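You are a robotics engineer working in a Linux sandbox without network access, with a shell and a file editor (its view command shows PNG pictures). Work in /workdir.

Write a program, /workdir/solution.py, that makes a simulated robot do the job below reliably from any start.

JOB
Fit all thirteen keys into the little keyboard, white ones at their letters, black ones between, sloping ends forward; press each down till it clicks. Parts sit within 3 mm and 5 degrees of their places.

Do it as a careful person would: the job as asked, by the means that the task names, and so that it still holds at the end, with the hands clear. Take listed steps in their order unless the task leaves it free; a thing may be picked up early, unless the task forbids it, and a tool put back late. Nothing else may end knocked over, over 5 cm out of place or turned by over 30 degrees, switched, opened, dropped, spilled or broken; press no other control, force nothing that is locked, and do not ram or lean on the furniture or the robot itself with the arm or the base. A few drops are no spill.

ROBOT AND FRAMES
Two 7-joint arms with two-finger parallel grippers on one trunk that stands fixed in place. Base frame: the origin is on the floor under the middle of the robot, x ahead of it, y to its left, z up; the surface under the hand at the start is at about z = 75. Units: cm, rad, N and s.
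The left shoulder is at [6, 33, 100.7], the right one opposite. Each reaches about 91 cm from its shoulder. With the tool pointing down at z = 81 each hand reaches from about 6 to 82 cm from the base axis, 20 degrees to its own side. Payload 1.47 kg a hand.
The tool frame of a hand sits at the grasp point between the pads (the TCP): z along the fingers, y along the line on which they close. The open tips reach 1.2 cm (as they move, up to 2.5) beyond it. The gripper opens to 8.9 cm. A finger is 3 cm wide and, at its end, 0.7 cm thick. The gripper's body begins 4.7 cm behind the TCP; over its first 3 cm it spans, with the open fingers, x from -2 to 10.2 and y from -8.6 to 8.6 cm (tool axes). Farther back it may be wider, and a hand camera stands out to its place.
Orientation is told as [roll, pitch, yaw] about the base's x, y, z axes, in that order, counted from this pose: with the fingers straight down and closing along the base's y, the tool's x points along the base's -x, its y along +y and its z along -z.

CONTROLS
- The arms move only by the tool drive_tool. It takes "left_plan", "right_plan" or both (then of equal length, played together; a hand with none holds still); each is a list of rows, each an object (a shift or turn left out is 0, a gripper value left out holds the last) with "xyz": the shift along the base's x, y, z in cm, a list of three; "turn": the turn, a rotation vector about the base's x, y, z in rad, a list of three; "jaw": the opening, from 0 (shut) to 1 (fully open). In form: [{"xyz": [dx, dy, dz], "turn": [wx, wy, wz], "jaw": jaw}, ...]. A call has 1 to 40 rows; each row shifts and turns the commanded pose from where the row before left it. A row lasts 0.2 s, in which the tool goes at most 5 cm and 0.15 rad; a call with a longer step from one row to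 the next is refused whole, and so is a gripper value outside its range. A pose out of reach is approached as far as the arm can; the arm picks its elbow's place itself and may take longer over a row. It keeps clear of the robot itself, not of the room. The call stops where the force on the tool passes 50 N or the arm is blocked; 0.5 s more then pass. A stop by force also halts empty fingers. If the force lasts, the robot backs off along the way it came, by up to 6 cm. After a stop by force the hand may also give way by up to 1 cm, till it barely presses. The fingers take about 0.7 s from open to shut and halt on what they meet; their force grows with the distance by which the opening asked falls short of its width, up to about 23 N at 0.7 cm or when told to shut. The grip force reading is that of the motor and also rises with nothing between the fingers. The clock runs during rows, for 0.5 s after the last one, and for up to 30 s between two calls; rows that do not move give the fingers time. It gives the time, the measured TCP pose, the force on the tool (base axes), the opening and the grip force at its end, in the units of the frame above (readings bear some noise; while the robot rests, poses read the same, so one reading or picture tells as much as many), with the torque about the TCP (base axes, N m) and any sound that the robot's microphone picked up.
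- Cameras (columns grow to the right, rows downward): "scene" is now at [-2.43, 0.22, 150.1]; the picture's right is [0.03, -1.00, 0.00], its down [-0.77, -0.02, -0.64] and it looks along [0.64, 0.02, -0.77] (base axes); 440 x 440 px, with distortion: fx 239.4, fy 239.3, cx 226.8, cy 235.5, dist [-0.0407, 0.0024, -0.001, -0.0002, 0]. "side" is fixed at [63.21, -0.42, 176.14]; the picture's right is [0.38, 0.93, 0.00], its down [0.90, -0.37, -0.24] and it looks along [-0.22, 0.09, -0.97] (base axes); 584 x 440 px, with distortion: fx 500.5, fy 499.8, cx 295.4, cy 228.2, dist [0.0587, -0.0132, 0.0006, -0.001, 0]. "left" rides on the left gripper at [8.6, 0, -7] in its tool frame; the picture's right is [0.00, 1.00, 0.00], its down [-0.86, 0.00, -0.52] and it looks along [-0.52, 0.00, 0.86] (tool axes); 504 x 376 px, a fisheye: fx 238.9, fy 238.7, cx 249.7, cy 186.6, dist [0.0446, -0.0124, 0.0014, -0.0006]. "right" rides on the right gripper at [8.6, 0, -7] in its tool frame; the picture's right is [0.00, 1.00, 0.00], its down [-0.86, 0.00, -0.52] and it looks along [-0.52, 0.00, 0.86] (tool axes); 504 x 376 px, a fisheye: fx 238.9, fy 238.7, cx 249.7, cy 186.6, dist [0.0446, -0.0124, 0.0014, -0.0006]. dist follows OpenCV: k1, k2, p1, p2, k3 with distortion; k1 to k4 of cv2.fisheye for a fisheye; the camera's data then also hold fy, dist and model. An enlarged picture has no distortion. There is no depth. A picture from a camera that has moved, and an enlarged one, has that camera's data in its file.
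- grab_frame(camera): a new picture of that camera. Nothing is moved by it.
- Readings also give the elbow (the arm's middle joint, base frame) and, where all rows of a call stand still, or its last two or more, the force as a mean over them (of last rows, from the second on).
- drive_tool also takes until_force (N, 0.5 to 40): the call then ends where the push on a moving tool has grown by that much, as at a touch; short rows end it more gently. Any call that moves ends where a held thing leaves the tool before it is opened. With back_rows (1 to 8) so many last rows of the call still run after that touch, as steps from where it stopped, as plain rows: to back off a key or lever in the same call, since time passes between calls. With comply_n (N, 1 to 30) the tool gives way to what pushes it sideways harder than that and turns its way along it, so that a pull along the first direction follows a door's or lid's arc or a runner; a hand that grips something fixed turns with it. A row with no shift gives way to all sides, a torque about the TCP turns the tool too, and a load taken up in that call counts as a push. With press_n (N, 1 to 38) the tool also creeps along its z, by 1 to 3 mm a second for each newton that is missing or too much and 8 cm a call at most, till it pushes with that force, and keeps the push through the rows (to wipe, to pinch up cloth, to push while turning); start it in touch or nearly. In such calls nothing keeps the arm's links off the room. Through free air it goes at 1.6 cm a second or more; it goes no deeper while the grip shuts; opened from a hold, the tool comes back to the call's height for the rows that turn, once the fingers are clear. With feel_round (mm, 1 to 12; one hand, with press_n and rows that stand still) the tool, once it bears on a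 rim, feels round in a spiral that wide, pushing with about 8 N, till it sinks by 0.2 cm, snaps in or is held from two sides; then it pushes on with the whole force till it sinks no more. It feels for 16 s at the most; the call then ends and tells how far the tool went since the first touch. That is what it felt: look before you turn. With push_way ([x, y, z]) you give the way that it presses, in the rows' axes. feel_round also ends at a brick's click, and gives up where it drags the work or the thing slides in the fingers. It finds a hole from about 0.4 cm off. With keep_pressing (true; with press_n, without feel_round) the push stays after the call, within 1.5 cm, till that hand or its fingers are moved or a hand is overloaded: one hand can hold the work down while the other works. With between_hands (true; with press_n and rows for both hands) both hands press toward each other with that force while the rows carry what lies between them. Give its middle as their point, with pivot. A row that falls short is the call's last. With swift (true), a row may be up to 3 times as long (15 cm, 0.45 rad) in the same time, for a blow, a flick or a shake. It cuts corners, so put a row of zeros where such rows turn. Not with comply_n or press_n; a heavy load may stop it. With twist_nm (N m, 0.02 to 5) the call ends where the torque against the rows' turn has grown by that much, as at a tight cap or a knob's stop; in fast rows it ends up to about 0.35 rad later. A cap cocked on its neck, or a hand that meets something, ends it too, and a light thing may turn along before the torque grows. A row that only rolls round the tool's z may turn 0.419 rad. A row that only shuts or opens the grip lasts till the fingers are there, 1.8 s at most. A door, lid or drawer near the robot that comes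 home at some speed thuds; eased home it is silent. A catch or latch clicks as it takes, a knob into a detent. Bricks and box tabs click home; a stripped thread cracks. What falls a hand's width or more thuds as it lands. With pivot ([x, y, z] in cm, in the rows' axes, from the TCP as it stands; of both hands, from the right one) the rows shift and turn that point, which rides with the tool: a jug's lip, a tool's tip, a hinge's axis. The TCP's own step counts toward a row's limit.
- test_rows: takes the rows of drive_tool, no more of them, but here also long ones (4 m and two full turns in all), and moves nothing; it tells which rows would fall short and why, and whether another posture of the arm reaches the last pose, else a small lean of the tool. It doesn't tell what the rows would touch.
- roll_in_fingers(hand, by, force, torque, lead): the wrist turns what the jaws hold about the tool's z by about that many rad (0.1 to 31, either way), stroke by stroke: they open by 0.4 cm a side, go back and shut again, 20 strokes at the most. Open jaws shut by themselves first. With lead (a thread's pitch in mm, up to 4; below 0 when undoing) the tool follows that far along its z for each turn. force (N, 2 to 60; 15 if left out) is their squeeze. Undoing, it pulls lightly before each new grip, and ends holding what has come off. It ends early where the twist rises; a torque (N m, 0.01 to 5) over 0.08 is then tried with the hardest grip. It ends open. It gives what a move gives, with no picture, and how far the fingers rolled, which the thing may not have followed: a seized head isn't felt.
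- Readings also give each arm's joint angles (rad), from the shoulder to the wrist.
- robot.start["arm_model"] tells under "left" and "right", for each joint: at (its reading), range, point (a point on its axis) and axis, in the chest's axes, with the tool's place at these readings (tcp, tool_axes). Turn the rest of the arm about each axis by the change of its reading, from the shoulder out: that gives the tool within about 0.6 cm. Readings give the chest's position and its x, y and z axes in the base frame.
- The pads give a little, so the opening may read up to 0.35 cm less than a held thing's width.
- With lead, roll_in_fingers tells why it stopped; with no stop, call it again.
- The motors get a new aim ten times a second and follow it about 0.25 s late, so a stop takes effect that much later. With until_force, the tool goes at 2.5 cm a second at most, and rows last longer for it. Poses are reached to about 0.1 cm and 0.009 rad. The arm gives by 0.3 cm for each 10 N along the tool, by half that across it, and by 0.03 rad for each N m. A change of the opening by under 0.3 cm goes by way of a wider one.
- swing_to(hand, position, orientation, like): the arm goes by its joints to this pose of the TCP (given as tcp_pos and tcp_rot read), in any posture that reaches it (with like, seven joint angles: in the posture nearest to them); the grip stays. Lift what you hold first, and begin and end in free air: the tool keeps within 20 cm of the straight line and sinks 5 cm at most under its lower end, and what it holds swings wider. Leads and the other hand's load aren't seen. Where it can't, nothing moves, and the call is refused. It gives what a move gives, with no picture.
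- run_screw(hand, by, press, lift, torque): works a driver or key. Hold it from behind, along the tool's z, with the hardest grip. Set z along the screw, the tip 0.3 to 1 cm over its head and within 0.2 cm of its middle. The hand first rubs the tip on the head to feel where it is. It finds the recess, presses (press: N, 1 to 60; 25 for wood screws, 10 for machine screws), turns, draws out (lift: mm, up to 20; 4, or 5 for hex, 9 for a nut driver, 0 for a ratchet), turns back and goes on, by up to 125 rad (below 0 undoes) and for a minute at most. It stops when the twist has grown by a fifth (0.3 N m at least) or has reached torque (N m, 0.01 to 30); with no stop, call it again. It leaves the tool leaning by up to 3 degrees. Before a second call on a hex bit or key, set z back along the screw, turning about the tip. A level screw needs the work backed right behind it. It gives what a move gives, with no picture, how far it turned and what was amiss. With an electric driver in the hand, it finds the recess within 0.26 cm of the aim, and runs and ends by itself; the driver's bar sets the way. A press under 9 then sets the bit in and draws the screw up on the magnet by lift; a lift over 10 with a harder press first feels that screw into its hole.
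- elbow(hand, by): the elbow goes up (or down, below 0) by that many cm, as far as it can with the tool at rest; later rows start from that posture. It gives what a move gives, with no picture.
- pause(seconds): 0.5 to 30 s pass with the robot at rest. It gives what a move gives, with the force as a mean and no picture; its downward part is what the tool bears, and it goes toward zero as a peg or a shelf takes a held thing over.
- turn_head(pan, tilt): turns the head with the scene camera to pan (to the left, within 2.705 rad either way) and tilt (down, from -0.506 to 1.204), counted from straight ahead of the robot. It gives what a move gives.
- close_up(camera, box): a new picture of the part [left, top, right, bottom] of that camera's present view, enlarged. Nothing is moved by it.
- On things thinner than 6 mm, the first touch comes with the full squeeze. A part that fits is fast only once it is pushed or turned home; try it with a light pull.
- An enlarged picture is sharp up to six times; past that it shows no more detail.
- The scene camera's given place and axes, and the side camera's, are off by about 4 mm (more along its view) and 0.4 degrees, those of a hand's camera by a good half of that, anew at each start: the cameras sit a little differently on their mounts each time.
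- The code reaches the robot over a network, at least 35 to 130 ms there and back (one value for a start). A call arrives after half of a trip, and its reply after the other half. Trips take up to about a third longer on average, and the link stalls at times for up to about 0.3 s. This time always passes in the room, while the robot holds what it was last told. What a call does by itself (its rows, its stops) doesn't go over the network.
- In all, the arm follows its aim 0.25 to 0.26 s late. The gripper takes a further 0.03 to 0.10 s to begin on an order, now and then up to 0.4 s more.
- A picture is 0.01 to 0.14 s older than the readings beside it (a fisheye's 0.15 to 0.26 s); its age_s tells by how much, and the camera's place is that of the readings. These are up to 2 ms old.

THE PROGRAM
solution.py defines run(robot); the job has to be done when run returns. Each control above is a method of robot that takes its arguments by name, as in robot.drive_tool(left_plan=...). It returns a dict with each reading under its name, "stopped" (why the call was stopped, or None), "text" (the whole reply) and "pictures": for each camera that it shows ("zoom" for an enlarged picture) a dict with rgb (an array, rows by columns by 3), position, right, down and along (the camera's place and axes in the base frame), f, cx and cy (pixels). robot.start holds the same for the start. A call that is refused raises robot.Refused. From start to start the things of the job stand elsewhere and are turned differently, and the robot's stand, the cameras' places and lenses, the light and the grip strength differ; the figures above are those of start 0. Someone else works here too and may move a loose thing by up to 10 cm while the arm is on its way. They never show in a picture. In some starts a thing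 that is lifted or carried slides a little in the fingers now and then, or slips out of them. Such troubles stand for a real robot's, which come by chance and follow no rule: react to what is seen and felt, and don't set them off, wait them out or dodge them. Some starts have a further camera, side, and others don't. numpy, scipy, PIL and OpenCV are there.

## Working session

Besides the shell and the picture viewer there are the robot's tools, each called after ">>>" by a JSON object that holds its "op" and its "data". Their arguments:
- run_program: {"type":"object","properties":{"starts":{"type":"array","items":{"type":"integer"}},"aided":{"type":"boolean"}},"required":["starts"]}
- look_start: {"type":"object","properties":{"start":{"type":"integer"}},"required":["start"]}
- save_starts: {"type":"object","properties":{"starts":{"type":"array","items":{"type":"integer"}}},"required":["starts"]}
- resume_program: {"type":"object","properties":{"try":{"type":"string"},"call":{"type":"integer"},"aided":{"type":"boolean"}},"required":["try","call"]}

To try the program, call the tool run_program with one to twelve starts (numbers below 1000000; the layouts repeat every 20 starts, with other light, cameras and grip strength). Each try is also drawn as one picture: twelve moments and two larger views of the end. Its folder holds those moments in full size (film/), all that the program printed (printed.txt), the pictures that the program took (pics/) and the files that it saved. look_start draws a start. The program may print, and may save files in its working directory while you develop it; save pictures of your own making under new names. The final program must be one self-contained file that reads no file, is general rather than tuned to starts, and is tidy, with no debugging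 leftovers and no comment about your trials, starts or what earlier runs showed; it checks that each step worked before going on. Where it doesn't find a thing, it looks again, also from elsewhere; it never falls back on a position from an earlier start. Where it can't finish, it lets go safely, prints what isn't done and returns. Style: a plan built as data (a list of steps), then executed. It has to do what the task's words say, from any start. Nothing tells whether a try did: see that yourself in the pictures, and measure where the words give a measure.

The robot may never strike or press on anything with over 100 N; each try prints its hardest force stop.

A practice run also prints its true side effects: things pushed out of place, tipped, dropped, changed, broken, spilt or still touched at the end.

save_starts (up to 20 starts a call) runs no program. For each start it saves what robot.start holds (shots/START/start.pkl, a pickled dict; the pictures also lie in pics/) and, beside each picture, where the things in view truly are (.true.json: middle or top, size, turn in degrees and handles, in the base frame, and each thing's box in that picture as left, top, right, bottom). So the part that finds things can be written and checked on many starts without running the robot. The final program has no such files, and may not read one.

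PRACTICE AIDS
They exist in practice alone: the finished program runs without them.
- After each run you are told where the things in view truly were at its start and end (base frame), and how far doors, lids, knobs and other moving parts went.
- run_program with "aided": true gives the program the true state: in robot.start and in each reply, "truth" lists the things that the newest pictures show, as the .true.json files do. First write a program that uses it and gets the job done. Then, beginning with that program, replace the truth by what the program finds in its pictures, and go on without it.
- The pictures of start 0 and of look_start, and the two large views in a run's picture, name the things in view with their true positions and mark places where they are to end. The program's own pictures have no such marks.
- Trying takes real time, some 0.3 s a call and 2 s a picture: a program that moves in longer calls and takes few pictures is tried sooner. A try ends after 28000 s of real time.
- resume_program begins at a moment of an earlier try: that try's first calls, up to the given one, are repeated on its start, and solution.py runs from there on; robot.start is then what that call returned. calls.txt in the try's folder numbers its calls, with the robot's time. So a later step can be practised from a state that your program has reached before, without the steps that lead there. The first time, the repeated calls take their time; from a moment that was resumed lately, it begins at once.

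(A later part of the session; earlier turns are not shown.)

```bash
cd /workdir/dev && sed -n 421,800p sol.py
```

```text
            weighted = slopes.T / (1 + ((miss + slopes @ step) / tolerance) ** 2)
            step = -np.linalg.solve(weighted @ slopes + np.eye(6), weighted @ miss + x)
        x = x + step
    allowed = np.concatenate([np.full(len(points), max(1.2, view.focal[0] / 250)) for view, points, _, _ in matches])
    return moved(x), float((np.abs(misses(x)) < allowed).sum() / expected)


def sweep(views, shape, frame, inside, spans, step, others=(), creases=False):
    """Shift and turn a frame, with a shape at a pose inside it, over a grid within six half `spans`.

    Returns how clear the shape's edges are at the best, and the frame there. Half of that is for
    the edges along the shape, and half for those across it at the end where they are the fainter.
    """
    steps = [step] * 3 + [step / 5] * 3
    grid = np.stack(np.meshgrid(*(np.linspace(-span, span, 2 * round(span / size) + 1)
                                  for span, size in zip(spans, steps))), -1).reshape(-1, 6)
    turns = Rotation.from_rotvec(grid[:, 3:]).as_matrix()
    sums, lengths = np.zeros((len(grid), 3)), np.zeros(3)
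    for view in views:
        chosen = view.outline(shape, frame @ inside, others, creases)
        points, tangents = shape.edges[chosen[shape.owners[chosen] >= 0], :2].transpose(1, 0, 2)
        if len(points):
            along = np.subtract(*(view.project(carry(frame @ inside, points + k * tangents)) for k in (0.01, 0)))
            angle = 2 * np.arctan2(along[:, 1], along[:, 0])
            moved = carry(inside, points) @ turns.transpose(0, 2, 1) + grid[:, None, :3]
            pixels = view.project(carry(frame, moved)).astype(np.float32)
            edges = cv2.remap(view.crisp_edges, pixels, None, cv2.INTER_LINEAR)
            groups = np.where(np.abs(tangents[:, 1]) > 0.9, 0, 1 + (points[:, 1] > middle_of(shape)[1]))
            weights = np.eye(3)[groups] * np.linalg.norm(along, axis=1, keepdims=True)
            sums += np.maximum(-edges[..., 0] * np.cos(angle) - edges[..., 1] * np.sin(angle), 0) @ weights
            lengths += weights.sum(0)
    if not lengths[0] or not lengths[1:].any():
        return 0.0, frame
    means = (sums / np.maximum(lengths, 1e-9))[:, lengths > 0]
    clarity = (means[:, 0] + means[:, 1:].min(1)) / 2
    best = grid[clarity.argmax()]
    return clarity.max(), frame @ pose(best[:3], best[3:])


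def tints(rgb):
    """Brightness and two colour contrasts, all unchanged by exposure."""
    red, green, blue = np.log(rgb + 12).transpose(2, 0, 1)
    return np.dstack([(red + green + blue) / 3, 2.5 * (red - green), 1.5 * (blue - (red + green) / 2)])


def turned_frames(frame, radius, step, angles):
    """For each angle: a frame turned about z, and the warp of a square plan view into it."""
    middle = radius / step - 0.5
    for angle in angles:
        yield frame @ level(0, 0, 0, angle), cv2.getRotationMatrix2D((middle, middle), np.degrees(angle), 1)


def spot_keyboard(view, shape, around, radius):
    """The best match of the keyboard's plan view within `radius` of a point on the board."""
    step, (left, right, front, back) = 0.35, CASE_OUTLINE
    bounds = (left - 1, right + 1, front - 1, back + 1)
    template = cv2.GaussianBlur(tints(shape.plan_view(bounds, step, BOARD)), (0, 0), 0.8)
    radius = step * round((radius + 13) / step)
    frame = pose(np.add(around, (0, 0, 2.4)))
    picture, shown = view.rectified(frame, (-radius, radius, -radius, radius), step)
    picture[~shown] = picture[shown].mean(0) if shown.any() else 0
    picture = cv2.GaussianBlur(tints(picture), (0, 0), 0.6)
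    best = (0.0, frame)
    for turned, warp in turned_frames(frame, radius, step, np.radians(np.arange(0, 360, 3))):
        image = cv2.warpAffine(picture, warp, picture.shape[:2], borderMode=cv2.BORDER_REFLECT)
        _, score, _, (column, row) = cv2.minMaxLoc(cv2.matchTemplate(image, template, cv2.TM_CCOEFF_NORMED))
        if score > best[0]:
            best = (score, turned @ pose((column * step - radius - bounds[0], row * step - radius - bounds[2], -2.4)))
    return best


def fit_keyboard(view, shape, guess, spread):
    """The keyboard's pose within a few cm of a guess, and its support."""
    _, guess = spot_keyboard(view, shape, carry(guess, CASE_MIDDLE), 3)
    return refine([view], shape, guess, spread, np.geomspace(0.7, 0.1, 8))


def footprint(corners, placed):
    return cv2.convexHull(carry(placed, corners)[:, :2].astype(np.float32))


def rectangle(placed, x0, x1, y0, y1):
    return carry(placed, [(x0, y0, 0), (x1, y0, 0), (x1, y1, 0), (x0, y1, 0)])[:, :2].astype(np.float32)


def depth_inside(polygon, point):
    """How far a point lies inside a polygon; below zero outside."""
    return cv2.pointPolygonTest(polygon, (float(point[0]), float(point[1])), True)


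def overlap(first, second):
    return cv2.intersectConvexConvex(first, second)[0]


def height_under(area, things, floor):
    """The height of the highest thing that reaches into an area."""
    return max([floor] + [carry(at, block)[:, 2].max() for thing, at in things for block in thing.blocks
                          if overlap(footprint(block, at), area)])


def room_below(shape, placed, things, floor):
    """How far a shape can come down from a pose before it meets one of the things or the floor."""
    return min(carry(placed, block)[:, 2].min() - height_under(footprint(block, placed), things, floor)
               for block in shape.blocks)


def board_points(view, frame):
    """Points of the board-coloured area that reaches near the middle of a frame, across the keys on it."""
    step, radius = 0.5, 60
    picture, shown = view.rectified(frame, (-radius, radius, -radius, radius), step)
    light, *hues = np.abs(view.tints_over_board(picture))
    patches, _ = ndimage.label(ndimage.binary_opening(shown & (light < 0.6) & (np.hypot(*hues) < 0.25), np.ones((3, 3))))
    large = (patches > 0) & (np.bincount(patches.ravel())[patches] * step ** 2 > 15)
    areas, _ = ndimage.label(ndimage.binary_dilation(large, iterations=10))
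    near = slice(int((radius - 16) / step), int((radius + 16) / step))
    rows, columns = np.nonzero(large & np.isin(areas, areas[near, near]))
    return carry(frame, np.c_[(columns + 0.5) * step - radius, (rows + 0.5) * step - radius, 0 * rows])[:, :2]


def expected_tones(view, frame, radius, step, known):
    """Where in a square plan view the known things may look dark, and where light."""
    eye, layers = carry(inverse(frame), view.camera[:3, 3]), []
    for shape, placed in known + view.clutter:
        for block, colour in zip(shape.blocks, shape.colours):
            corners = carry(inverse(frame) @ placed, block)
            corners, light = corners[np.argsort(corners[:, 2])], int(colour.min() > 100)
            layers += [(corners[-1, 2], corners, (1, light))] + [(corners[-1, 2] + 0.1, corners[-4:], (0, 1))] * light
    tones = np.zeros((round(2 * radius / step),) * 2 + (2,), np.uint8)
    for height, corners, tone in sorted(layers, key=lambda layer: layer[0]):
        if height < eye[2] - 1:
            seen_at = eye[:2] + (corners[:, :2] - eye[:2]) * eye[2] / (eye[2] - corners[:, 2:])
            cv2.fillConvexPoly(tones, cv2.convexHull(np.round((seen_at + radius) / step - 0.5).astype(np.int32)), tone)
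    return tones.transpose(2, 0, 1)


def spot_bars(view, frame, radius, known):
    """Colourless bars in the plane of a frame that the known things do not explain, the clearest first.

    Each is its clearness and a level frame with y along it.
    """
    step = 0.25
    picture, shown = view.rectified(frame, (-radius, radius, -radius, radius), step)
    picture = cv2.medianBlur(picture, 3)
    warmth = np.log(picture[..., 0] + 12) - np.log(picture[..., 2] + 12)
    value = np.clip(np.minimum(warmth, 0.42 - warmth), -0.4, 0.1)
    dark, light = (ndimage.binary_dilation(mask) for mask in expected_tones(view, frame, radius, step, known))
    brightness = picture.min(2) / view.ground[0]
    value[~shown | dark & (brightness < 1.5) | light & (brightness > 0.8)] = np.log((view.ground[0] + 12) / (view.ground[2] + 12))
    value = ndimage.grey_opening(value, (3, 3))
    angles = np.radians(np.arange(0, 180, 3))
    scores = []
    for _, warp in turned_frames(frame, radius, step, angles):
        core = cv2.GaussianBlur(cv2.warpAffine(value, warp, value.shape, borderMode=cv2.BORDER_REPLICATE), (0, 0), 1.3)
        flanks = [np.min([np.roll(core, side * gap, 1) for gap in (6, 8, 10, 13)], 0) for side in (1, -1)]
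        bar = cv2.blur(np.sqrt(np.maximum(core - np.maximum(*flanks), 0)), (1, 37))
        scores.append(cv2.warpAffine(bar, warp, value.shape, flags=cv2.INTER_LINEAR | cv2.WARP_INVERSE_MAP))
    best, which = np.max(scores, 0), np.argmax(scores, 0)
    rows, columns = np.nonzero((best == ndimage.maximum_filter(best, 9)) & (best > 0.3))
    return [(best[row, column], frame @ level((column + 0.5) * step - radius, (row + 0.5) * step - radius, 0,
                                              angles[which[row, column]]))
            for row, column in sorted(zip(rows, columns), key=lambda at: -best[at])]


def colour_score(view, note, placed):
    """1 where the middle line of a key at a pose is coloured like that key, 0 where like the board or wood."""
    line = middle_of(KEY_SHAPES[note]) * np.linspace((1, 0.1, 1), (1, 1.9, 1), 30) * (0, 1, 1)
    light, red, blue = np.median(view.tints_over_board(view.sample(view.project(carry(placed, line))[None])), (1, 2))
    if note in WHITES:
        return float(blue < -0.12 and red < 1.0 and light > -0.25)
    return float(blue < -0.12 and red < 0.87) * (1 if light < 0.55 else 0.8)     # a black key's gloss may look white


def stands_out(view, note, placed):
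    """How much more of the board shows round a key at a pose than within its outline, from 0 to 1."""
    inside = np.zeros(view.rgb.shape[:2], np.uint8)
    cv2.fillConvexPoly(inside, cv2.convexHull(view.project(carry(placed, KEY_SHAPES[note].corners)).astype(np.int32)), 1)
    around = cv2.dilate(inside, np.ones((21, 21))) > inside
    return max(view.bare_board[around].mean() - view.bare_board[inside > 0].mean(), 0) if around.any() else 0


def letter_score(views, note, placed):
    """How well a white key's letter shows in the view that faces it best; a half where none faces it."""
    step, slack, x, y = 0.05, 0.2, HEAD_X[note] - LANE_X[note], KEY_LETTER_Y
    facing = [unit(carry(inverse(placed), view.camera[:3, 3]) - (x, y, 1.8))[2] for view in views]
    if max(facing) < 0.3:
        return 0.5
    bounds = np.array([x - 0.7, x + 0.7, y - 0.8, y + 0.8])
    template = cv2.GaussianBlur(KEY_SHAPES[note].plan_view(bounds, step, BOARD)[..., 0], (0, 0), 0.8)
    picture, _ = views[np.argmax(facing)].rectified(placed @ pose((0, 0, 1.8)), bounds + (-slack, slack) * 2, step)
    return cv2.matchTemplate(picture[..., 0], template, cv2.TM_CCOEFF_NORMED).max()


def match_key(views, note, face, bar, others):
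    """Fit a key that rests with one face up to a bar, whichever way round is better: score and pose."""
    fits, rest = [], resting(note, face)
    for frame in (bar, bar @ level(0, 0, 0, np.pi)):
        for spans, step in (((1.5, 0, 0, 0, 0, 0.24), 0.1), ((0, 3.5, 0, 0, 0, 0), 0.05), ((0.15, 0.15, 0, 0, 0, 0.02), 0.05)):
            score, frame = sweep(views, KEY_SHAPES[note], frame, rest, spans, step, others, note in BLACKS)
        if note in WHITES:
            score += 0.3 * letter_score(views, note, frame @ rest) - 0.3
        else:
            score += 0.2 * stands_out(views[0], note, frame @ rest) - 0.04
        fits.append((score * colour_score(views[0], note, frame @ rest), frame @ rest))
    return max(fits, key=lambda fit: fit[0])


MIN_SCORE, SURE_SCORE = 0.34, 0.42


def identify(views, notes, bar, others):
    """Which of the notes' keys may lie at a bar: for each its score and pose, the likeliest first."""
    def fit(note):
        return max((match_key(views, note, face, bar, others) for face in range(4)), key=lambda fit: fit[0])

    fits, blacks = {note: fit(note) for note in notes if note in WHITES}, [note for note in notes if note in BLACKS]
    if blacks and all(score < MIN_SCORE for score, _ in fits.values()):
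        fits = dict.fromkeys(blacks, fit(blacks[0]))
    return dict(sorted(((note, fit) for note, fit in fits.items() if fit[0] > MIN_SCORE), key=lambda item: -item[1][0]))


def match_creases(view, gripped):
    """A black key's pose in the fingers, from the lines across it; most often it sits as it was gripped."""
    step, pivot = 0.025, np.array([4.5, 1.7])
    _, eye_y, eye_z = carry(inverse(gripped), view.camera[:3, 3])
    line = view.rectified(gripped @ pose((0, 0, 2.9)), (-0.3, 0.3, -4, 13), step)[0].mean(1)
    rise = np.linalg.norm(np.gradient(line, axis=0), axis=1) / np.sqrt(line.mean(1) + 40)
    rise = ndimage.gaussian_filter1d(ndimage.maximum_filter1d(rise, 3), 1.0)
    shift, lift, pitch = np.meshgrid(np.linspace(-0.8, 0.8, 65), np.linspace(-0.9, 0.1, 21), np.linspace(-0.2, 0.2, 81))
    strength = -sum(weight * np.log1p((change / usual) ** 2)
                    for change, usual, weight in ((shift, 0.15, 0.05), (lift, 0.1, 0.03), (pitch, 0.01, 0.03)))
    for y, z in [(0, 0), (0.03, 1.72), (0.5, 2.9), (9.02, 2.9)] - pivot:
        y, z = pivot[0] + shift + y - z * pitch, pivot[1] + lift + z + y * pitch
        seen_at = eye_y + (y - eye_y) * (eye_z - 2.9) / (eye_z - z)
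        strength += np.interp((seen_at + 4) / step - 0.5, np.arange(len(rise)), rise / (rise + 0.8)) / 4
    shift, lift, pitch = (change.flat[strength.argmax()] for change in (shift, lift, pitch))
    return gripped @ pose((0, pivot[0] + shift, pivot[1] + lift), (pitch, 0, 0)) @ pose((0, *-pivot))


# ------------------------------------------------------------------------------------------ hands

class Trouble(Exception):
    """A step did not work out."""


HANGING = np.diag([-1.0, 1.0, -1.0, 1.0])        # the tool at roll, pitch and yaw zero
ALONG_KEY = level(0, 0, 0, np.pi / 2) @ HANGING  # the tool in a key's axes, camera over its front
EASY_REACH, MAX_REACH = 61.8, 63.3               # from the shoulder to the wrist
SIGHT = 0.22                                     # from the tool's z to the middle of the camera's free field
STILL = {'xyz': [0, 0, 0]}
# The second, fourth and sixth joint with the tool hanging so many cm out from the shoulder.
PLAIN_POSTURES = {54: (0.26, 1.81, 1.07), 40: (-0.19, 2.34, 0.99), 58: (0.4, 1.61, 1.13), 36: (-0.33, 2.47, 1.0)}


def heading(tool):
    return np.arctan2(-tool[1, 0], -tool[0, 0])


def fingertips(along, height, pitch=0.0):
    """The tool's pose in a key's axes, with the lowest corner of the fingers at a height."""
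    return pose((0, along, height + FINGER_WIDTH / 2 * abs(np.sin(pitch))), (pitch, 0, 0)) @ pose((0, 0, TIP)) @ ALONG_KEY


class Grip:
    """A way to hold a key from over one face: so far along it, with the tips so deep below that face.

    The tool leans along the key by `pitch`; its camera is toward the key's front unless `backward`.
    """

    def __init__(self, note, face, along, depth, pitch=0.0, backward=False):
        blocks = KEY_SHAPES[note].blocks
        corners = carry(ROLLS[face], blocks[0] if along < 6.3 else blocks[-1])
        (left, _, _), (right, _, top) = corners.min(0), corners.max(0)
        self.note, self.face, self.along, self.depth, self.pitch = note, face, along, depth, pitch
        self.width = right - left
        self.tool = (inverse(ROLLS[face]) @ pose(((left + right) / 2, 0, 0)) @ fingertips(along, top - depth, pitch)
                     @ level(0, 0, 0, np.pi * backward))


class Hand:
    def __init__(self, robot, name):
        self.robot, self.name = robot, name
        self.side = 1 if name == 'left' else -1
        self.shoulder = np.array([6, 33 * self.side, 100.7])
        self.read(robot.start)
        self.aim = self.tool                     # where the commands so far should have led
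        self.first_view = View(robot.start['pictures'][name])
        self.camera = inverse(self.tool) @ self.first_view.given
        self.mount = np.eye(4)
        self.grip = None                         # on the key in the fingers
        self.hold = self.first_hold = None       # that key's pose in the tool's axes, now and when gripped
        self.lost = None                         # the last key that slipped out, and its pose just then
        self.clicked = False

    def read(self, reply):
        turn = Rotation.from_euler('xyz', reply[self.name + '_tcp_rot']).as_rotvec()
        self.tool = pose(reply[self.name + '_tcp_pos'], turn) @ HANGING
        self.opening = reply[self.name + '_gripper_width']
        self.joints = np.array(reply[self.name + '_joint angles'])
        self.clock = reply['time']

    def reach(self, tool):
        """How far the wrist, which stands off the tool's axis, must be from the shoulder."""
        x, y, z = carry(inverse(tool), self.shoulder)
        return np.hypot(np.hypot(x, y) - 7.6, z + 24.7)

    def bearing(self, point):
        return np.arctan2(point[1] - self.shoulder[1], point[0] - self.shoulder[0])

    def spin_to(self, target):
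        """The turn about the vertical that leads to a pose and keeps the last joint within its range."""
        def twist(tool):
            return self.side * (heading(tool) - self.bearing(tool[:2, 3]))

        now = self.joints[6] + 2.9 + wrapped(twist(self.aim) - self.joints[6] - 2.9)
        options = [wrapped(twist(target)) + turns for turns in (0, 2 * np.pi)]
        then = min((option for option in options if -0.3 <= option <= 6.05), key=lambda option: abs(option - now))
        return self.side * (then - now) + self.bearing(target[:2, 3]) - self.bearing(self.aim[:2, 3])

    def drive(self, rows, **options):
        """Play rows; tells whether they ran to their end."""
        for first in range(0, len(rows), 40):
            reply = self.robot.drive_tool(**{self.name + '_plan': rows[first:first + 40]}, **options)
            self.read(reply)
            self.clicked |= any(line.startswith('heard') and ('snap' in line or 'click' in line)
                                for line in reply['text'].splitlines())
            if reply['stopped']:
                return False
        return True

    def move(self, target, step=4.0, opening=None, spin=None, **options):
        """Go straight to a pose, by at most `step` cm a row; tells whether the tool got there."""
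        shift = target[:3, 3] - self.aim[:3, 3]
        if spin is None:
            spin = wrapped(heading(target) - heading(self.aim))
        tilt = turn_between(self.aim, level(0, 0, 0, -spin) @ target)
        count = max(np.linalg.norm(shift) / step, (abs(spin) + np.linalg.norm(tilt)) / 0.14, 1)
        eased = count > 2 and step > 1
        paces = np.r_[0.5, np.ones(int(count)), 0.5, 0.2] if eased else np.ones(int(np.ceil(count)))
        shares = np.r_[0, np.cumsum(paces)] / paces.sum()
        poses = [level(0, 0, 0, spin * share) @ pose(turn=tilt * share) for share in shares]
        rows = [{'xyz': (shift * share).tolist(), 'turn': turn_between(before, after).tolist()}
                for share, before, after in zip(np.diff(shares), poses, poses[1:])]
        if opening is not None:
            rows[0]['jaw'] = opening / FULL_OPENING
        finished = self.drive(rows + [STILL], **options)
        miss, twist = self.tool[:3, 3] - target[:3, 3], turn_between(target, self.tool)
        arrived = finished and np.linalg.norm(miss) < 0.5 and np.linalg.norm(twist) < 0.04
        self.aim = self.tool
        if arrived:
            self.aim = pose(turn=0.4 * twist) @ target
            self.aim[:3, 3] = target[:3, 3] + 0.4 * miss
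        if self.grip and self.opening < 0.6:
            self.lost, self.grip = (self.grip.note, self.tool @ self.hold), None
            raise Trouble('the key slipped out of the fingers')
        return arrived

    def feel_to(self, target, step, force):
        """Go to a pose unless something is in the way; a touch counts when it is felt twice."""
        return any(self.move(target, step, until_force=force) for _ in range(2))

    def settle(self, target, tolerance=0.07):
        """Go to a pose nearby and correct what the readings show to be left."""
        for _ in range(3):
            self.move(target, 1.0)
            if (np.abs(self.tool[:3, 3] - target[:3, 3]) < (tolerance, tolerance, 0.12)).all() \
                    and abs(turn_between(self.tool, target)[2]) < 0.007:
                break

    def unwind(self, height):
        """Swing the arm into its plain posture, with the tool at easy reach and at a height."""
        def station(radius):
            spot = self.shoulder[:2] + radius * np.array([np.cos(bearing), np.sin(bearing)])
            return level(*spot, height, bearing + self.side * twist) @ HANGING

        bearing, twist = self.bearing(self.tool[:2, 3]), float(np.clip(self.joints[6] + 2.9, 0.8, 5.0))
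        self.move(lifted(self.aim, max(height - self.aim[2, 3], 0)))
        self.move(station(47))
        for radius, (lift, bend, wrist) in PLAIN_POSTURES.items():
            with contextlib.suppress(self.robot.Refused):
                self.read(self.robot.swing_to(hand=self.name, position=station(radius)[:3, 3].tolist(),
```

```bash
cd /workdir/dev && sed -n 801,1170p sol.py
```

```text
                                              orientation=[0, 0, heading(station(radius))],
                                              like=[-self.side * bearing, lift, 0, bend, 0, wrist, twist - 2.9]))
                self.aim = self.tool
                if np.abs(self.joints[[0, 2]]).max() < 2:
                    return

    def set_fingers(self, opening):
        self.drive([{'jaw': opening / FULL_OPENING}, STILL])

    def close_on(self, grip, placed):
        """Shut the fingers on a key at a pose; they open again if it is not what they meet."""
        opening = self.opening
        self.set_fingers(0)
        if abs(self.opening - grip.width) > 0.35:
            self.set_fingers(opening)
            raise Trouble('the fingers did not close on the key')
        offset = carry(inverse(placed @ grip.tool), self.tool[:3, 3]) * (1, 0, 1)
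        self.grip, self.hold = grip, inverse(grip.tool @ pose(offset))
        self.first_hold = self.hold

    def let_go(self, play):
        self.grip = None
        self.set_fingers(self.opening + 2 * play)

    def look(self, points=None):
        """A picture from the hand's camera, enlarged on the given points if there are any."""
        if points is None:
            picture = self.robot.grab_frame(camera=self.name)['pictures'][self.name]
        else:
            pixels = self.first_view.project(points, self.tool @ self.camera @ self.mount)
            size = np.array(self.first_view.rgb.shape[1::-1])
            low = np.clip(pixels.min(0) - 16, 0, size - 60)
            high = np.clip(pixels.max(0) + 16, low + 60, size)
            box = [int(value) for value in (*low, *high)]
            picture = self.robot.close_up(camera=self.name, box=box)['pictures']['zoom']
        return View(picture, self.mount, [(gripper_shape(self.opening), self.tool)])

    def viewpoint(self, point, distance, yaw, roll=0.0, pitch=0.0):
        """The tool's pose from which the camera sees a point in the middle of its free field."""
        tool = level(0, 0, 0, yaw) @ pose(turn=(roll, pitch, 0)) @ HANGING
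        sight = self.camera[:3, 3] + distance * np.array([-np.sin(SIGHT), 0, np.cos(SIGHT)])
        return pose(point - tool[:3, :3] @ sight) @ tool


# -------------------------------------------------------------------------------------------- job

ATTEMPTS = 8                                     # at each step of the plan
PATIENCE = 4000                                  # no new search begins after so many seconds
SURFACE = 75.5                                   # the rough height of the work surface
BOARD_THICKNESS = 0.8
THINNEST = 1.24                                  # the height of a black key on its side
CARRY_Z = 5.7                                    # above the board: clear of all keys and the keyboard
MOUNT_DOUBT = np.repeat((0.3, 0.004), 3)         # how far a hand's camera may sit off, in shift and turn
SIGHT_DOUBT = np.repeat((0.05, 0.004), 3)        # the same for one sighting of the keyboard
PEG_FIELD = [(x, y, 2.5) for x in (-9.3, 9.3) for y in (-1.6, 13.4)]
BAR_FIELD = [(x, y, z) for x in (-2.5, 2.5) for y in (-9, 9) for z in (0, 2.5)]


def end_grips(note, face, backward):
    """Grips near either end of a key; each leaves room for the other hand at the other end."""
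    depth, inset = (1.5 if face % 2 == 0 else 0.95, 1.5) if note in BLACKS else (0.95, 2.0)
    return [Grip(note, face, along, depth, 0.0, backward) for along in (inset, length_of(note) - inset)]


def any_grips(note, face):
    """Shallow grips all along a key, from its middle outward."""
    places = sorted(np.arange(0.5, length_of(note), 1.0), key=lambda along: abs(along - length_of(note) / 2))
    return [Grip(note, face, along, 0.8) for along in places]


class Job:
    def __init__(self, robot):
        self.robot = robot
        self.hands = {name: Hand(robot, name) for name in ('left', 'right')}
        self.keyboard = None                     # its pose
        self.board = np.zeros((0, 1, 2), np.float32)    # its outline, as far as it was seen
        self.seated = set()
        self.body = keyboard_shape(self.seated)
        self.loose = {}                          # the poses of the keys that lie about, by note
        self.stale = True                        # whether those need a new survey
        self.views = []                          # those of the last survey, each with its middle
        self.tried = dict.fromkeys(NOTES, 0)     # how often each key was gone for
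        self.upset = False                       # whether the last step ended in trouble
        self.goal = None                         # the place of the key that is being gone for
        self.setbacks = []                       # the places where that came to nothing
        self.phantoms = []                       # those where a key seemed to be, but none was felt

    # ---- getting about

    @property
    def floor(self):
        return SURFACE if self.keyboard is None else self.keyboard[2, 3]

    def other(self, hand):
        return self.hands['right' if hand.name == 'left' else 'left']

    def nearest_hand(self, point):
        return min(self.hands.values(), key=lambda hand: np.linalg.norm(point - hand.shoulder))

    def above(self, tool):
        return lifted(tool, self.floor + CARRY_Z + TIP + 0.3 - tool[2, 3])

    def rise(self, hand):
        """Lift the fingers, and what they hold, clear of everything on the board."""
        lowest = carry(hand.tool, [(0, 0, TIP + 0.8)])[0, 2]
        if hand.grip:
            lowest = carry(hand.tool @ hand.hold, KEY_SHAPES[hand.grip.note].corners)[:, 2].min()
        if lowest < self.floor + CARRY_Z - 0.9:
            hand.move(lifted(hand.aim, self.floor + CARRY_Z - lowest), 1.5)

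    def park(self, hand):
        spot = np.array([33, 45 * hand.side, self.floor + 22])
        if np.linalg.norm(hand.tool[:3, 3] - spot) > 5:
            self.rise(hand)
            target = level(*spot, hand.bearing(spot) + 0.6 * hand.side) @ HANGING
            hand.move(target, 4.8, spin=hand.spin_to(target))

    def travel(self, hand, target, opening=None):
        """Make room, then go to a pose above the board, if need be in a better posture of the arm."""
        if np.linalg.norm(self.other(hand).tool[:2, 3] - target[:2, 3]) < 38:
            self.park(self.other(hand))
        self.rise(hand)
        step = 3.0 if hand.grip else 4.8
        if np.abs(hand.joints[[0, 2]]).max() < 2.9 and hand.move(target, step, opening, hand.spin_to(target)):
            return
        self.park(self.other(hand))
        hand.unwind(self.floor + CARRY_Z + 12)
        if not hand.move(target, step, opening, hand.spin_to(target)):
            raise Trouble('the hand did not get to its place')

    def view_of(self, hand, point, distance, yaw, roll=0.0, pitch=0.0, field=None):
        """Go and look at a point; where that is out of reach, from as near there as the hand gets."""
        target = hand.viewpoint(point, distance, yaw, roll, pitch)
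        while hand.reach(target) > EASY_REACH:
            target = pose((*unit(hand.shoulder[:2] - target[:2, 3]), 0)) @ target
        self.travel(hand, target, 0.0)
        return hand.look(field)

    def overview(self, point, distance=32):
        """A view straight down on a point; the camera turns to the far side where that is hard to reach."""
        hand = self.nearest_hand(point)
        yaw = hand.side * max(hand.side * hand.bearing(point) + 0.3, 0)
        far = hand.reach(hand.viewpoint(point, distance, yaw, pitch=SIGHT)) > EASY_REACH - 2
        return self.view_of(hand, point, distance, np.pi if far else yaw, pitch=SIGHT)

    # ---- the keyboard

    def locate_keyboard(self):
        """Find the keyboard in the first pictures, else from further viewpoints."""
        stations = [np.array([x, y, self.floor]) for x in (48, 62, 34) for y in (-12, 12)]
        first = []
        if self.keyboard is None:
            first = [View(self.robot.start['pictures'][name]) for name in ('scene', 'left', 'right')]
            around, radius = np.array([50, 0, SURFACE]), 32
        else:
            around, radius = carry(self.keyboard, CASE_MIDDLE), 14
            stations.insert(0, around)
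        for view in itertools.chain(first, map(self.overview, stations)):
            score, guess = spot_keyboard(view, self.body, around, radius)
            if score > 0.45 and self.confirm_keyboard(guess):
                return
        raise Trouble('the keyboard was not found')

    def keyboard_view(self, hand, keyboard, twist, roll=0.0, pitch=0.0):
        centre = carry(keyboard, (0, 6, 2))
        yaw = hand.bearing(centre) + twist * hand.side
        return self.view_of(hand, centre, 20, yaw, roll, pitch, carry(keyboard, PEG_FIELD))

    def confirm_keyboard(self, guess):
        """Measure the keyboard from close by."""
        view = self.keyboard_view(self.nearest_hand(guess[:3, 3]), guess, 0.5, pitch=-0.15)
        placed, support = fit_keyboard(view, self.body, guess, (1, 1, float(self.keyboard is None), 0, 0, 0.05))
        if support > 0.55:
            self.keyboard = placed
        return support > 0.55

    def feel_height(self):
        """Touch a cheek of the keyboard to learn the true height of the board."""
        spots = [self.keyboard @ pose((x, 0, 0)) @ fingertips(7, CHEEK_TOP) for x in (-10.35, 10.35)]
        hand, spot = min(itertools.product(self.hands.values(), spots), key=lambda pair: pair[0].reach(pair[1]))
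        self.travel(hand, self.above(spot), 0.0)
        if hand.move(lifted(spot, -1.2), 0.3, until_force=3) or abs(hand.tool[2, 3] - spot[2, 3]) > 1.0:
            raise Trouble('the keyboard was not felt where it was seen')
        self.keyboard = lifted(self.keyboard, hand.tool[2, 3] - spot[2, 3])

    def calibrate(self, name):
        """Work out from three views of the keyboard how a camera truly sits on its hand."""
        def keyboard_at(x):
            return self.keyboard @ level(*x[6:8], 0, x[8])

        def misses(x):
            errors = [change_between(keyboard_at(x) @ middle, camera @ pose(x[:3], x[3:6]) @ seen @ middle)
                      for camera, seen in sightings]
            return np.append(x[:6] / MOUNT_DOUBT, errors / SIGHT_DOUBT)

        hand, middle, sightings = self.hands[name], pose((0, 6, 2)), []
        for stance in ((2.2, 0, 0), (0.5, -0.35 * hand.side, 0), (0.5, 0, -0.25)):
            view = self.keyboard_view(hand, self.keyboard, *stance)
            placed, support = fit_keyboard(view, self.body, self.keyboard, (1, 1, 1, 0.02, 0.02, 0.05))
            if support > 0.7:
                sightings.append((view.given, inverse(view.camera) @ placed))
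        fit = least_squares(misses, np.zeros(9)) if len(sightings) > 1 else None
        if fit is None or np.abs(fit.fun).max() > 6:
            raise Trouble('the views of the keyboard do not agree')
        hand.mount, self.keyboard = pose(fit.x[:3], fit.x[3:6]), keyboard_at(fit.x)

    # ---- finding the loose keys

    def scenery(self, without=None):
        return [(self.body, self.keyboard)] + [(KEY_SHAPES[note], placed) for note, placed in self.loose.items()
                                               if note != without]

    def floor_at(self, bar):
        return self.floor - BOARD_THICKNESS * (depth_inside(self.board, bar[:2, 3]) < 0)

    def setbacks_at(self, bar):
        return sum(depth_inside(rectangle(place, -2.2, 2.2, -5, 5), bar[:2, 3]) > 0 for place in self.setbacks)

    def extend_board(self, view, centre):
        points = [self.board[:, 0], rectangle(self.keyboard, *CASE_OUTLINE), board_points(view, pose(centre))]
        self.board = cv2.convexHull(np.vstack(points).astype(np.float32))

    def locate_board(self):
        centre = carry(self.keyboard, CASE_MIDDLE)
        self.park(self.other(self.nearest_hand(centre)))
        self.extend_board(self.overview(centre), centre)

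    def bars_in(self, view, centre, height, known, margin):
        """The unexplained bars at a height round a point, on the board or within a margin of it."""
        return [(clearness, lifted(bar, -height)) for clearness, bar in spot_bars(view, lifted(pose(centre), height), 28, known)
                if depth_inside(self.board, bar[:2, 3]) > -margin]

    def sight_keys(self, centre, notes, margin, found):
        """Look closer at each bar round a point; returns `found` with the keys among them added."""
        def likeliest(fits):
            note, (score, placed) = next(iter(fits.items()))
            return score, KEY_SHAPES[note], placed

        view, case = self.overview(centre), rectangle(self.keyboard, *CASE_OUTLINE)
        tried = [case] + [rectangle(bar, -1.5, 1.5, -5, 5) for bar in self.phantoms]
        self.extend_board(view, centre)
        self.views.append((view, centre))
        while True:
            known = [(self.body, self.keyboard)] + [fit[1:] for fit in map(likeliest, found) if fit[0] > SURE_SCORE]
            bar = next((bar for _, bar in self.bars_in(view, centre, 1.7, known, margin)
                        if all(depth_inside(area, bar[:2, 3]) < 0 for area in tried)), None)
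            if bar is None:
                break
            tried.append(rectangle(bar, -1.5, 1.5, -5, 5))
            fits = identify([self.nearest_hand(centre).look(carry(bar, BAR_FIELD))], notes, bar, known)
            found = found + [fits] * bool(fits)
        kept, areas = [], [case]
        for fits in sorted(found, key=lambda fits: -likeliest(fits)[0]):
            _, shape, placed = likeliest(fits)
            blocks = [footprint(block, placed) for block in shape.blocks]
            if sum(overlap(block, area) for block in blocks for area in areas) < 1.2:
                kept.append(fits)
                areas += blocks
        return kept

    def survey(self):
        """Find and name the loose keys; tells whether that is settled, or a stray one was moved instead."""
        notes = [note for note in NOTES if note not in self.seated]
        rounds = [(0, [(0.53, 0.25), (0.53, 0.75)]), (3, [(0.7, 0.9), (0.7, 0.5), (0.7, 0.1)]),
                  (12, [(0.2, 0.1), (0.2, 0.5), (0.2, 0.9)])]
        found, self.views = [], []
        for margin, stations in rounds:
            if max(hand.clock for hand in self.hands.values()) > PATIENCE:
                raise Trouble('the search has taken too long')
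            for station in stations:
                low, high = self.board.min(0)[0], self.board.max(0)[0]
                found = self.sight_keys(np.r_[low + (high - low) * station, self.floor], notes, margin, found)
            merits = np.array([[self.merit(note, *fits[note]) if note in fits else 0 for note in notes] for fits in found])
            pairs = zip(*linear_sum_assignment(merits.reshape(-1, len(notes)), maximize=True))
            self.loose = {notes[j]: found[i][notes[j]][1] for i, j in pairs if merits[i, j] > 0}
            if len(self.loose) == len(notes):
                for hand in self.hands.values():
                    hand.lost = None
                break
            if self.salvage([note for note in notes if note not in self.loose], thorough=margin > 0):
                return False
        return True

    def take_stock(self):
        """Survey the board, and again each time that a key had to be moved for it."""
        for _ in range(5):
            if self.survey():
                break
        self.stale = False

    def merit(self, note, score, placed):
        """A key's score; black keys are all alike, so the way to their seat settles which goes where."""
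        return score - 2e-5 * self.way_to_seat(note, placed) ** 2 * (note in BLACKS)

    def way_to_seat(self, note, placed):
        return np.linalg.norm(centre_of(note, placed) - centre_of(note, self.keyboard @ seat(note)))

    def inspect(self, hand, note, pitch):
        """Look at a loose key from close by; tells whether it is that key and lies as it was thought to."""
        placed = self.loose[note]
        bar, face = bar_of(note, placed, self.floor), face_up(placed)
        field = carry(bar, np.multiply(BAR_FIELD, (1, 0.7 if note in BLACKS else 1, 1)))
        if face and note in WHITES:
            over = lifted(self.above(bar @ ALONG_KEY), 4)
            stances = [(over @ pose((0, aside, 0)), 0.0) for aside in (-11, 11)]
        else:
            grip = self.seat_grips(note, pitch)[0]
            stances = [(self.above(bar @ resting(note, 0) @ grip.tool), grip.width + 2.2)]
        views = []
        for target, opening in stances:
            self.travel(hand, target, opening)
            views.append(hand.look(field))
        rivals = [other for other in NOTES if other not in self.seated and (other == note or not face)]
        fits = identify(views, rivals, bar, self.scenery(note))
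        seen = next(iter(fits), None)
        if note in fits and (note in BLACKS or face_up(fits[seen][1])):
            seen = note
        if seen is None or (seen in WHITES) != (note in WHITES):
            raise Trouble('the key is not where it was')
        self.loose[note] = self.loose.get(seen)
        self.loose[seen] = fits[seen][1]
        if self.loose[note] is None:
            del self.loose[note]
        return (seen == note and np.linalg.norm(turn_between(placed, self.loose[note])) < 0.3
                and np.linalg.norm(centre_of(note, self.loose[note]) - centre_of(note, placed)) < 1.5)

    # ---- handling the loose keys

    def seat_grips(self, note, pitch):
        """The grips with which a key can be set in, the best first; shallow where a finger meets a neighbour."""
        if note in BLACKS:
            return [Grip(note, 0, along, 1.75, pitch) for along in (4.5, 3.5, 5.5)]
        index = NOTES.index(note)
        depths = (0.62,) if set(NOTES[max(index - 1, 0):index + 2]) & self.seated else (1.15, 0.62)
        return [Grip(note, 0, along, depth, pitch) for depth in depths for along in (8.3, 9.5, 10.7, 7.0)]

    def choose_hand(self, note):
        """The hand that reaches the key and, if any does, its seat, with the least lean that this takes."""
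        def cost(option):
            hand, pitch = option
            near, far = (hand.reach(self.above(placed @ self.seat_grips(note, pitch)[0].tool))
                         for placed in (upright, self.keyboard @ seat(note)))
            return near > MAX_REACH, far > MAX_REACH, max(near, far * (far <= MAX_REACH), EASY_REACH) + 4 * abs(pitch), near

        upright = bar_of(note, self.loose[note], self.floor) @ resting(note, 0)
        if face_up(self.loose[note]):
            return self.nearest_hand(upright[:3, 3]), 0.0
        return min(itertools.product(self.hands.values(), (0, 0.12, -0.12, 0.25, -0.25)), key=cost)

    def roomy_grip(self, hand, grips):
        """The first of some grips that is in reach and has room for the fingers, with their opening; else None."""
        for grip, play in itertools.product(grips, (0.6, 0.3, 0.15)):
            target, opening = self.loose[grip.note] @ grip.tool, grip.width + 2 * play
            if hand.reach(self.above(target)) <= MAX_REACH \
                    and room_below(gripper_shape(opening), target, self.scenery(grip.note), self.floor) > 0:
                return grip, opening
        return None

    def hemmed_in(self, note):
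        """Whether a key stands upright but has no room round it for the grip that sets it in."""
        hand, pitch = self.choose_hand(note)
        return not face_up(self.loose[note]) and not self.roomy_grip(hand, self.seat_grips(note, pitch))

    def pick(self, hand, grips):
        """Take a key with the first grip that has room for the fingers; tells whether any has."""
        chosen = self.roomy_grip(hand, grips)
        if not chosen:
            return False
        grip, opening = chosen
        placed = self.loose[grip.note]
```

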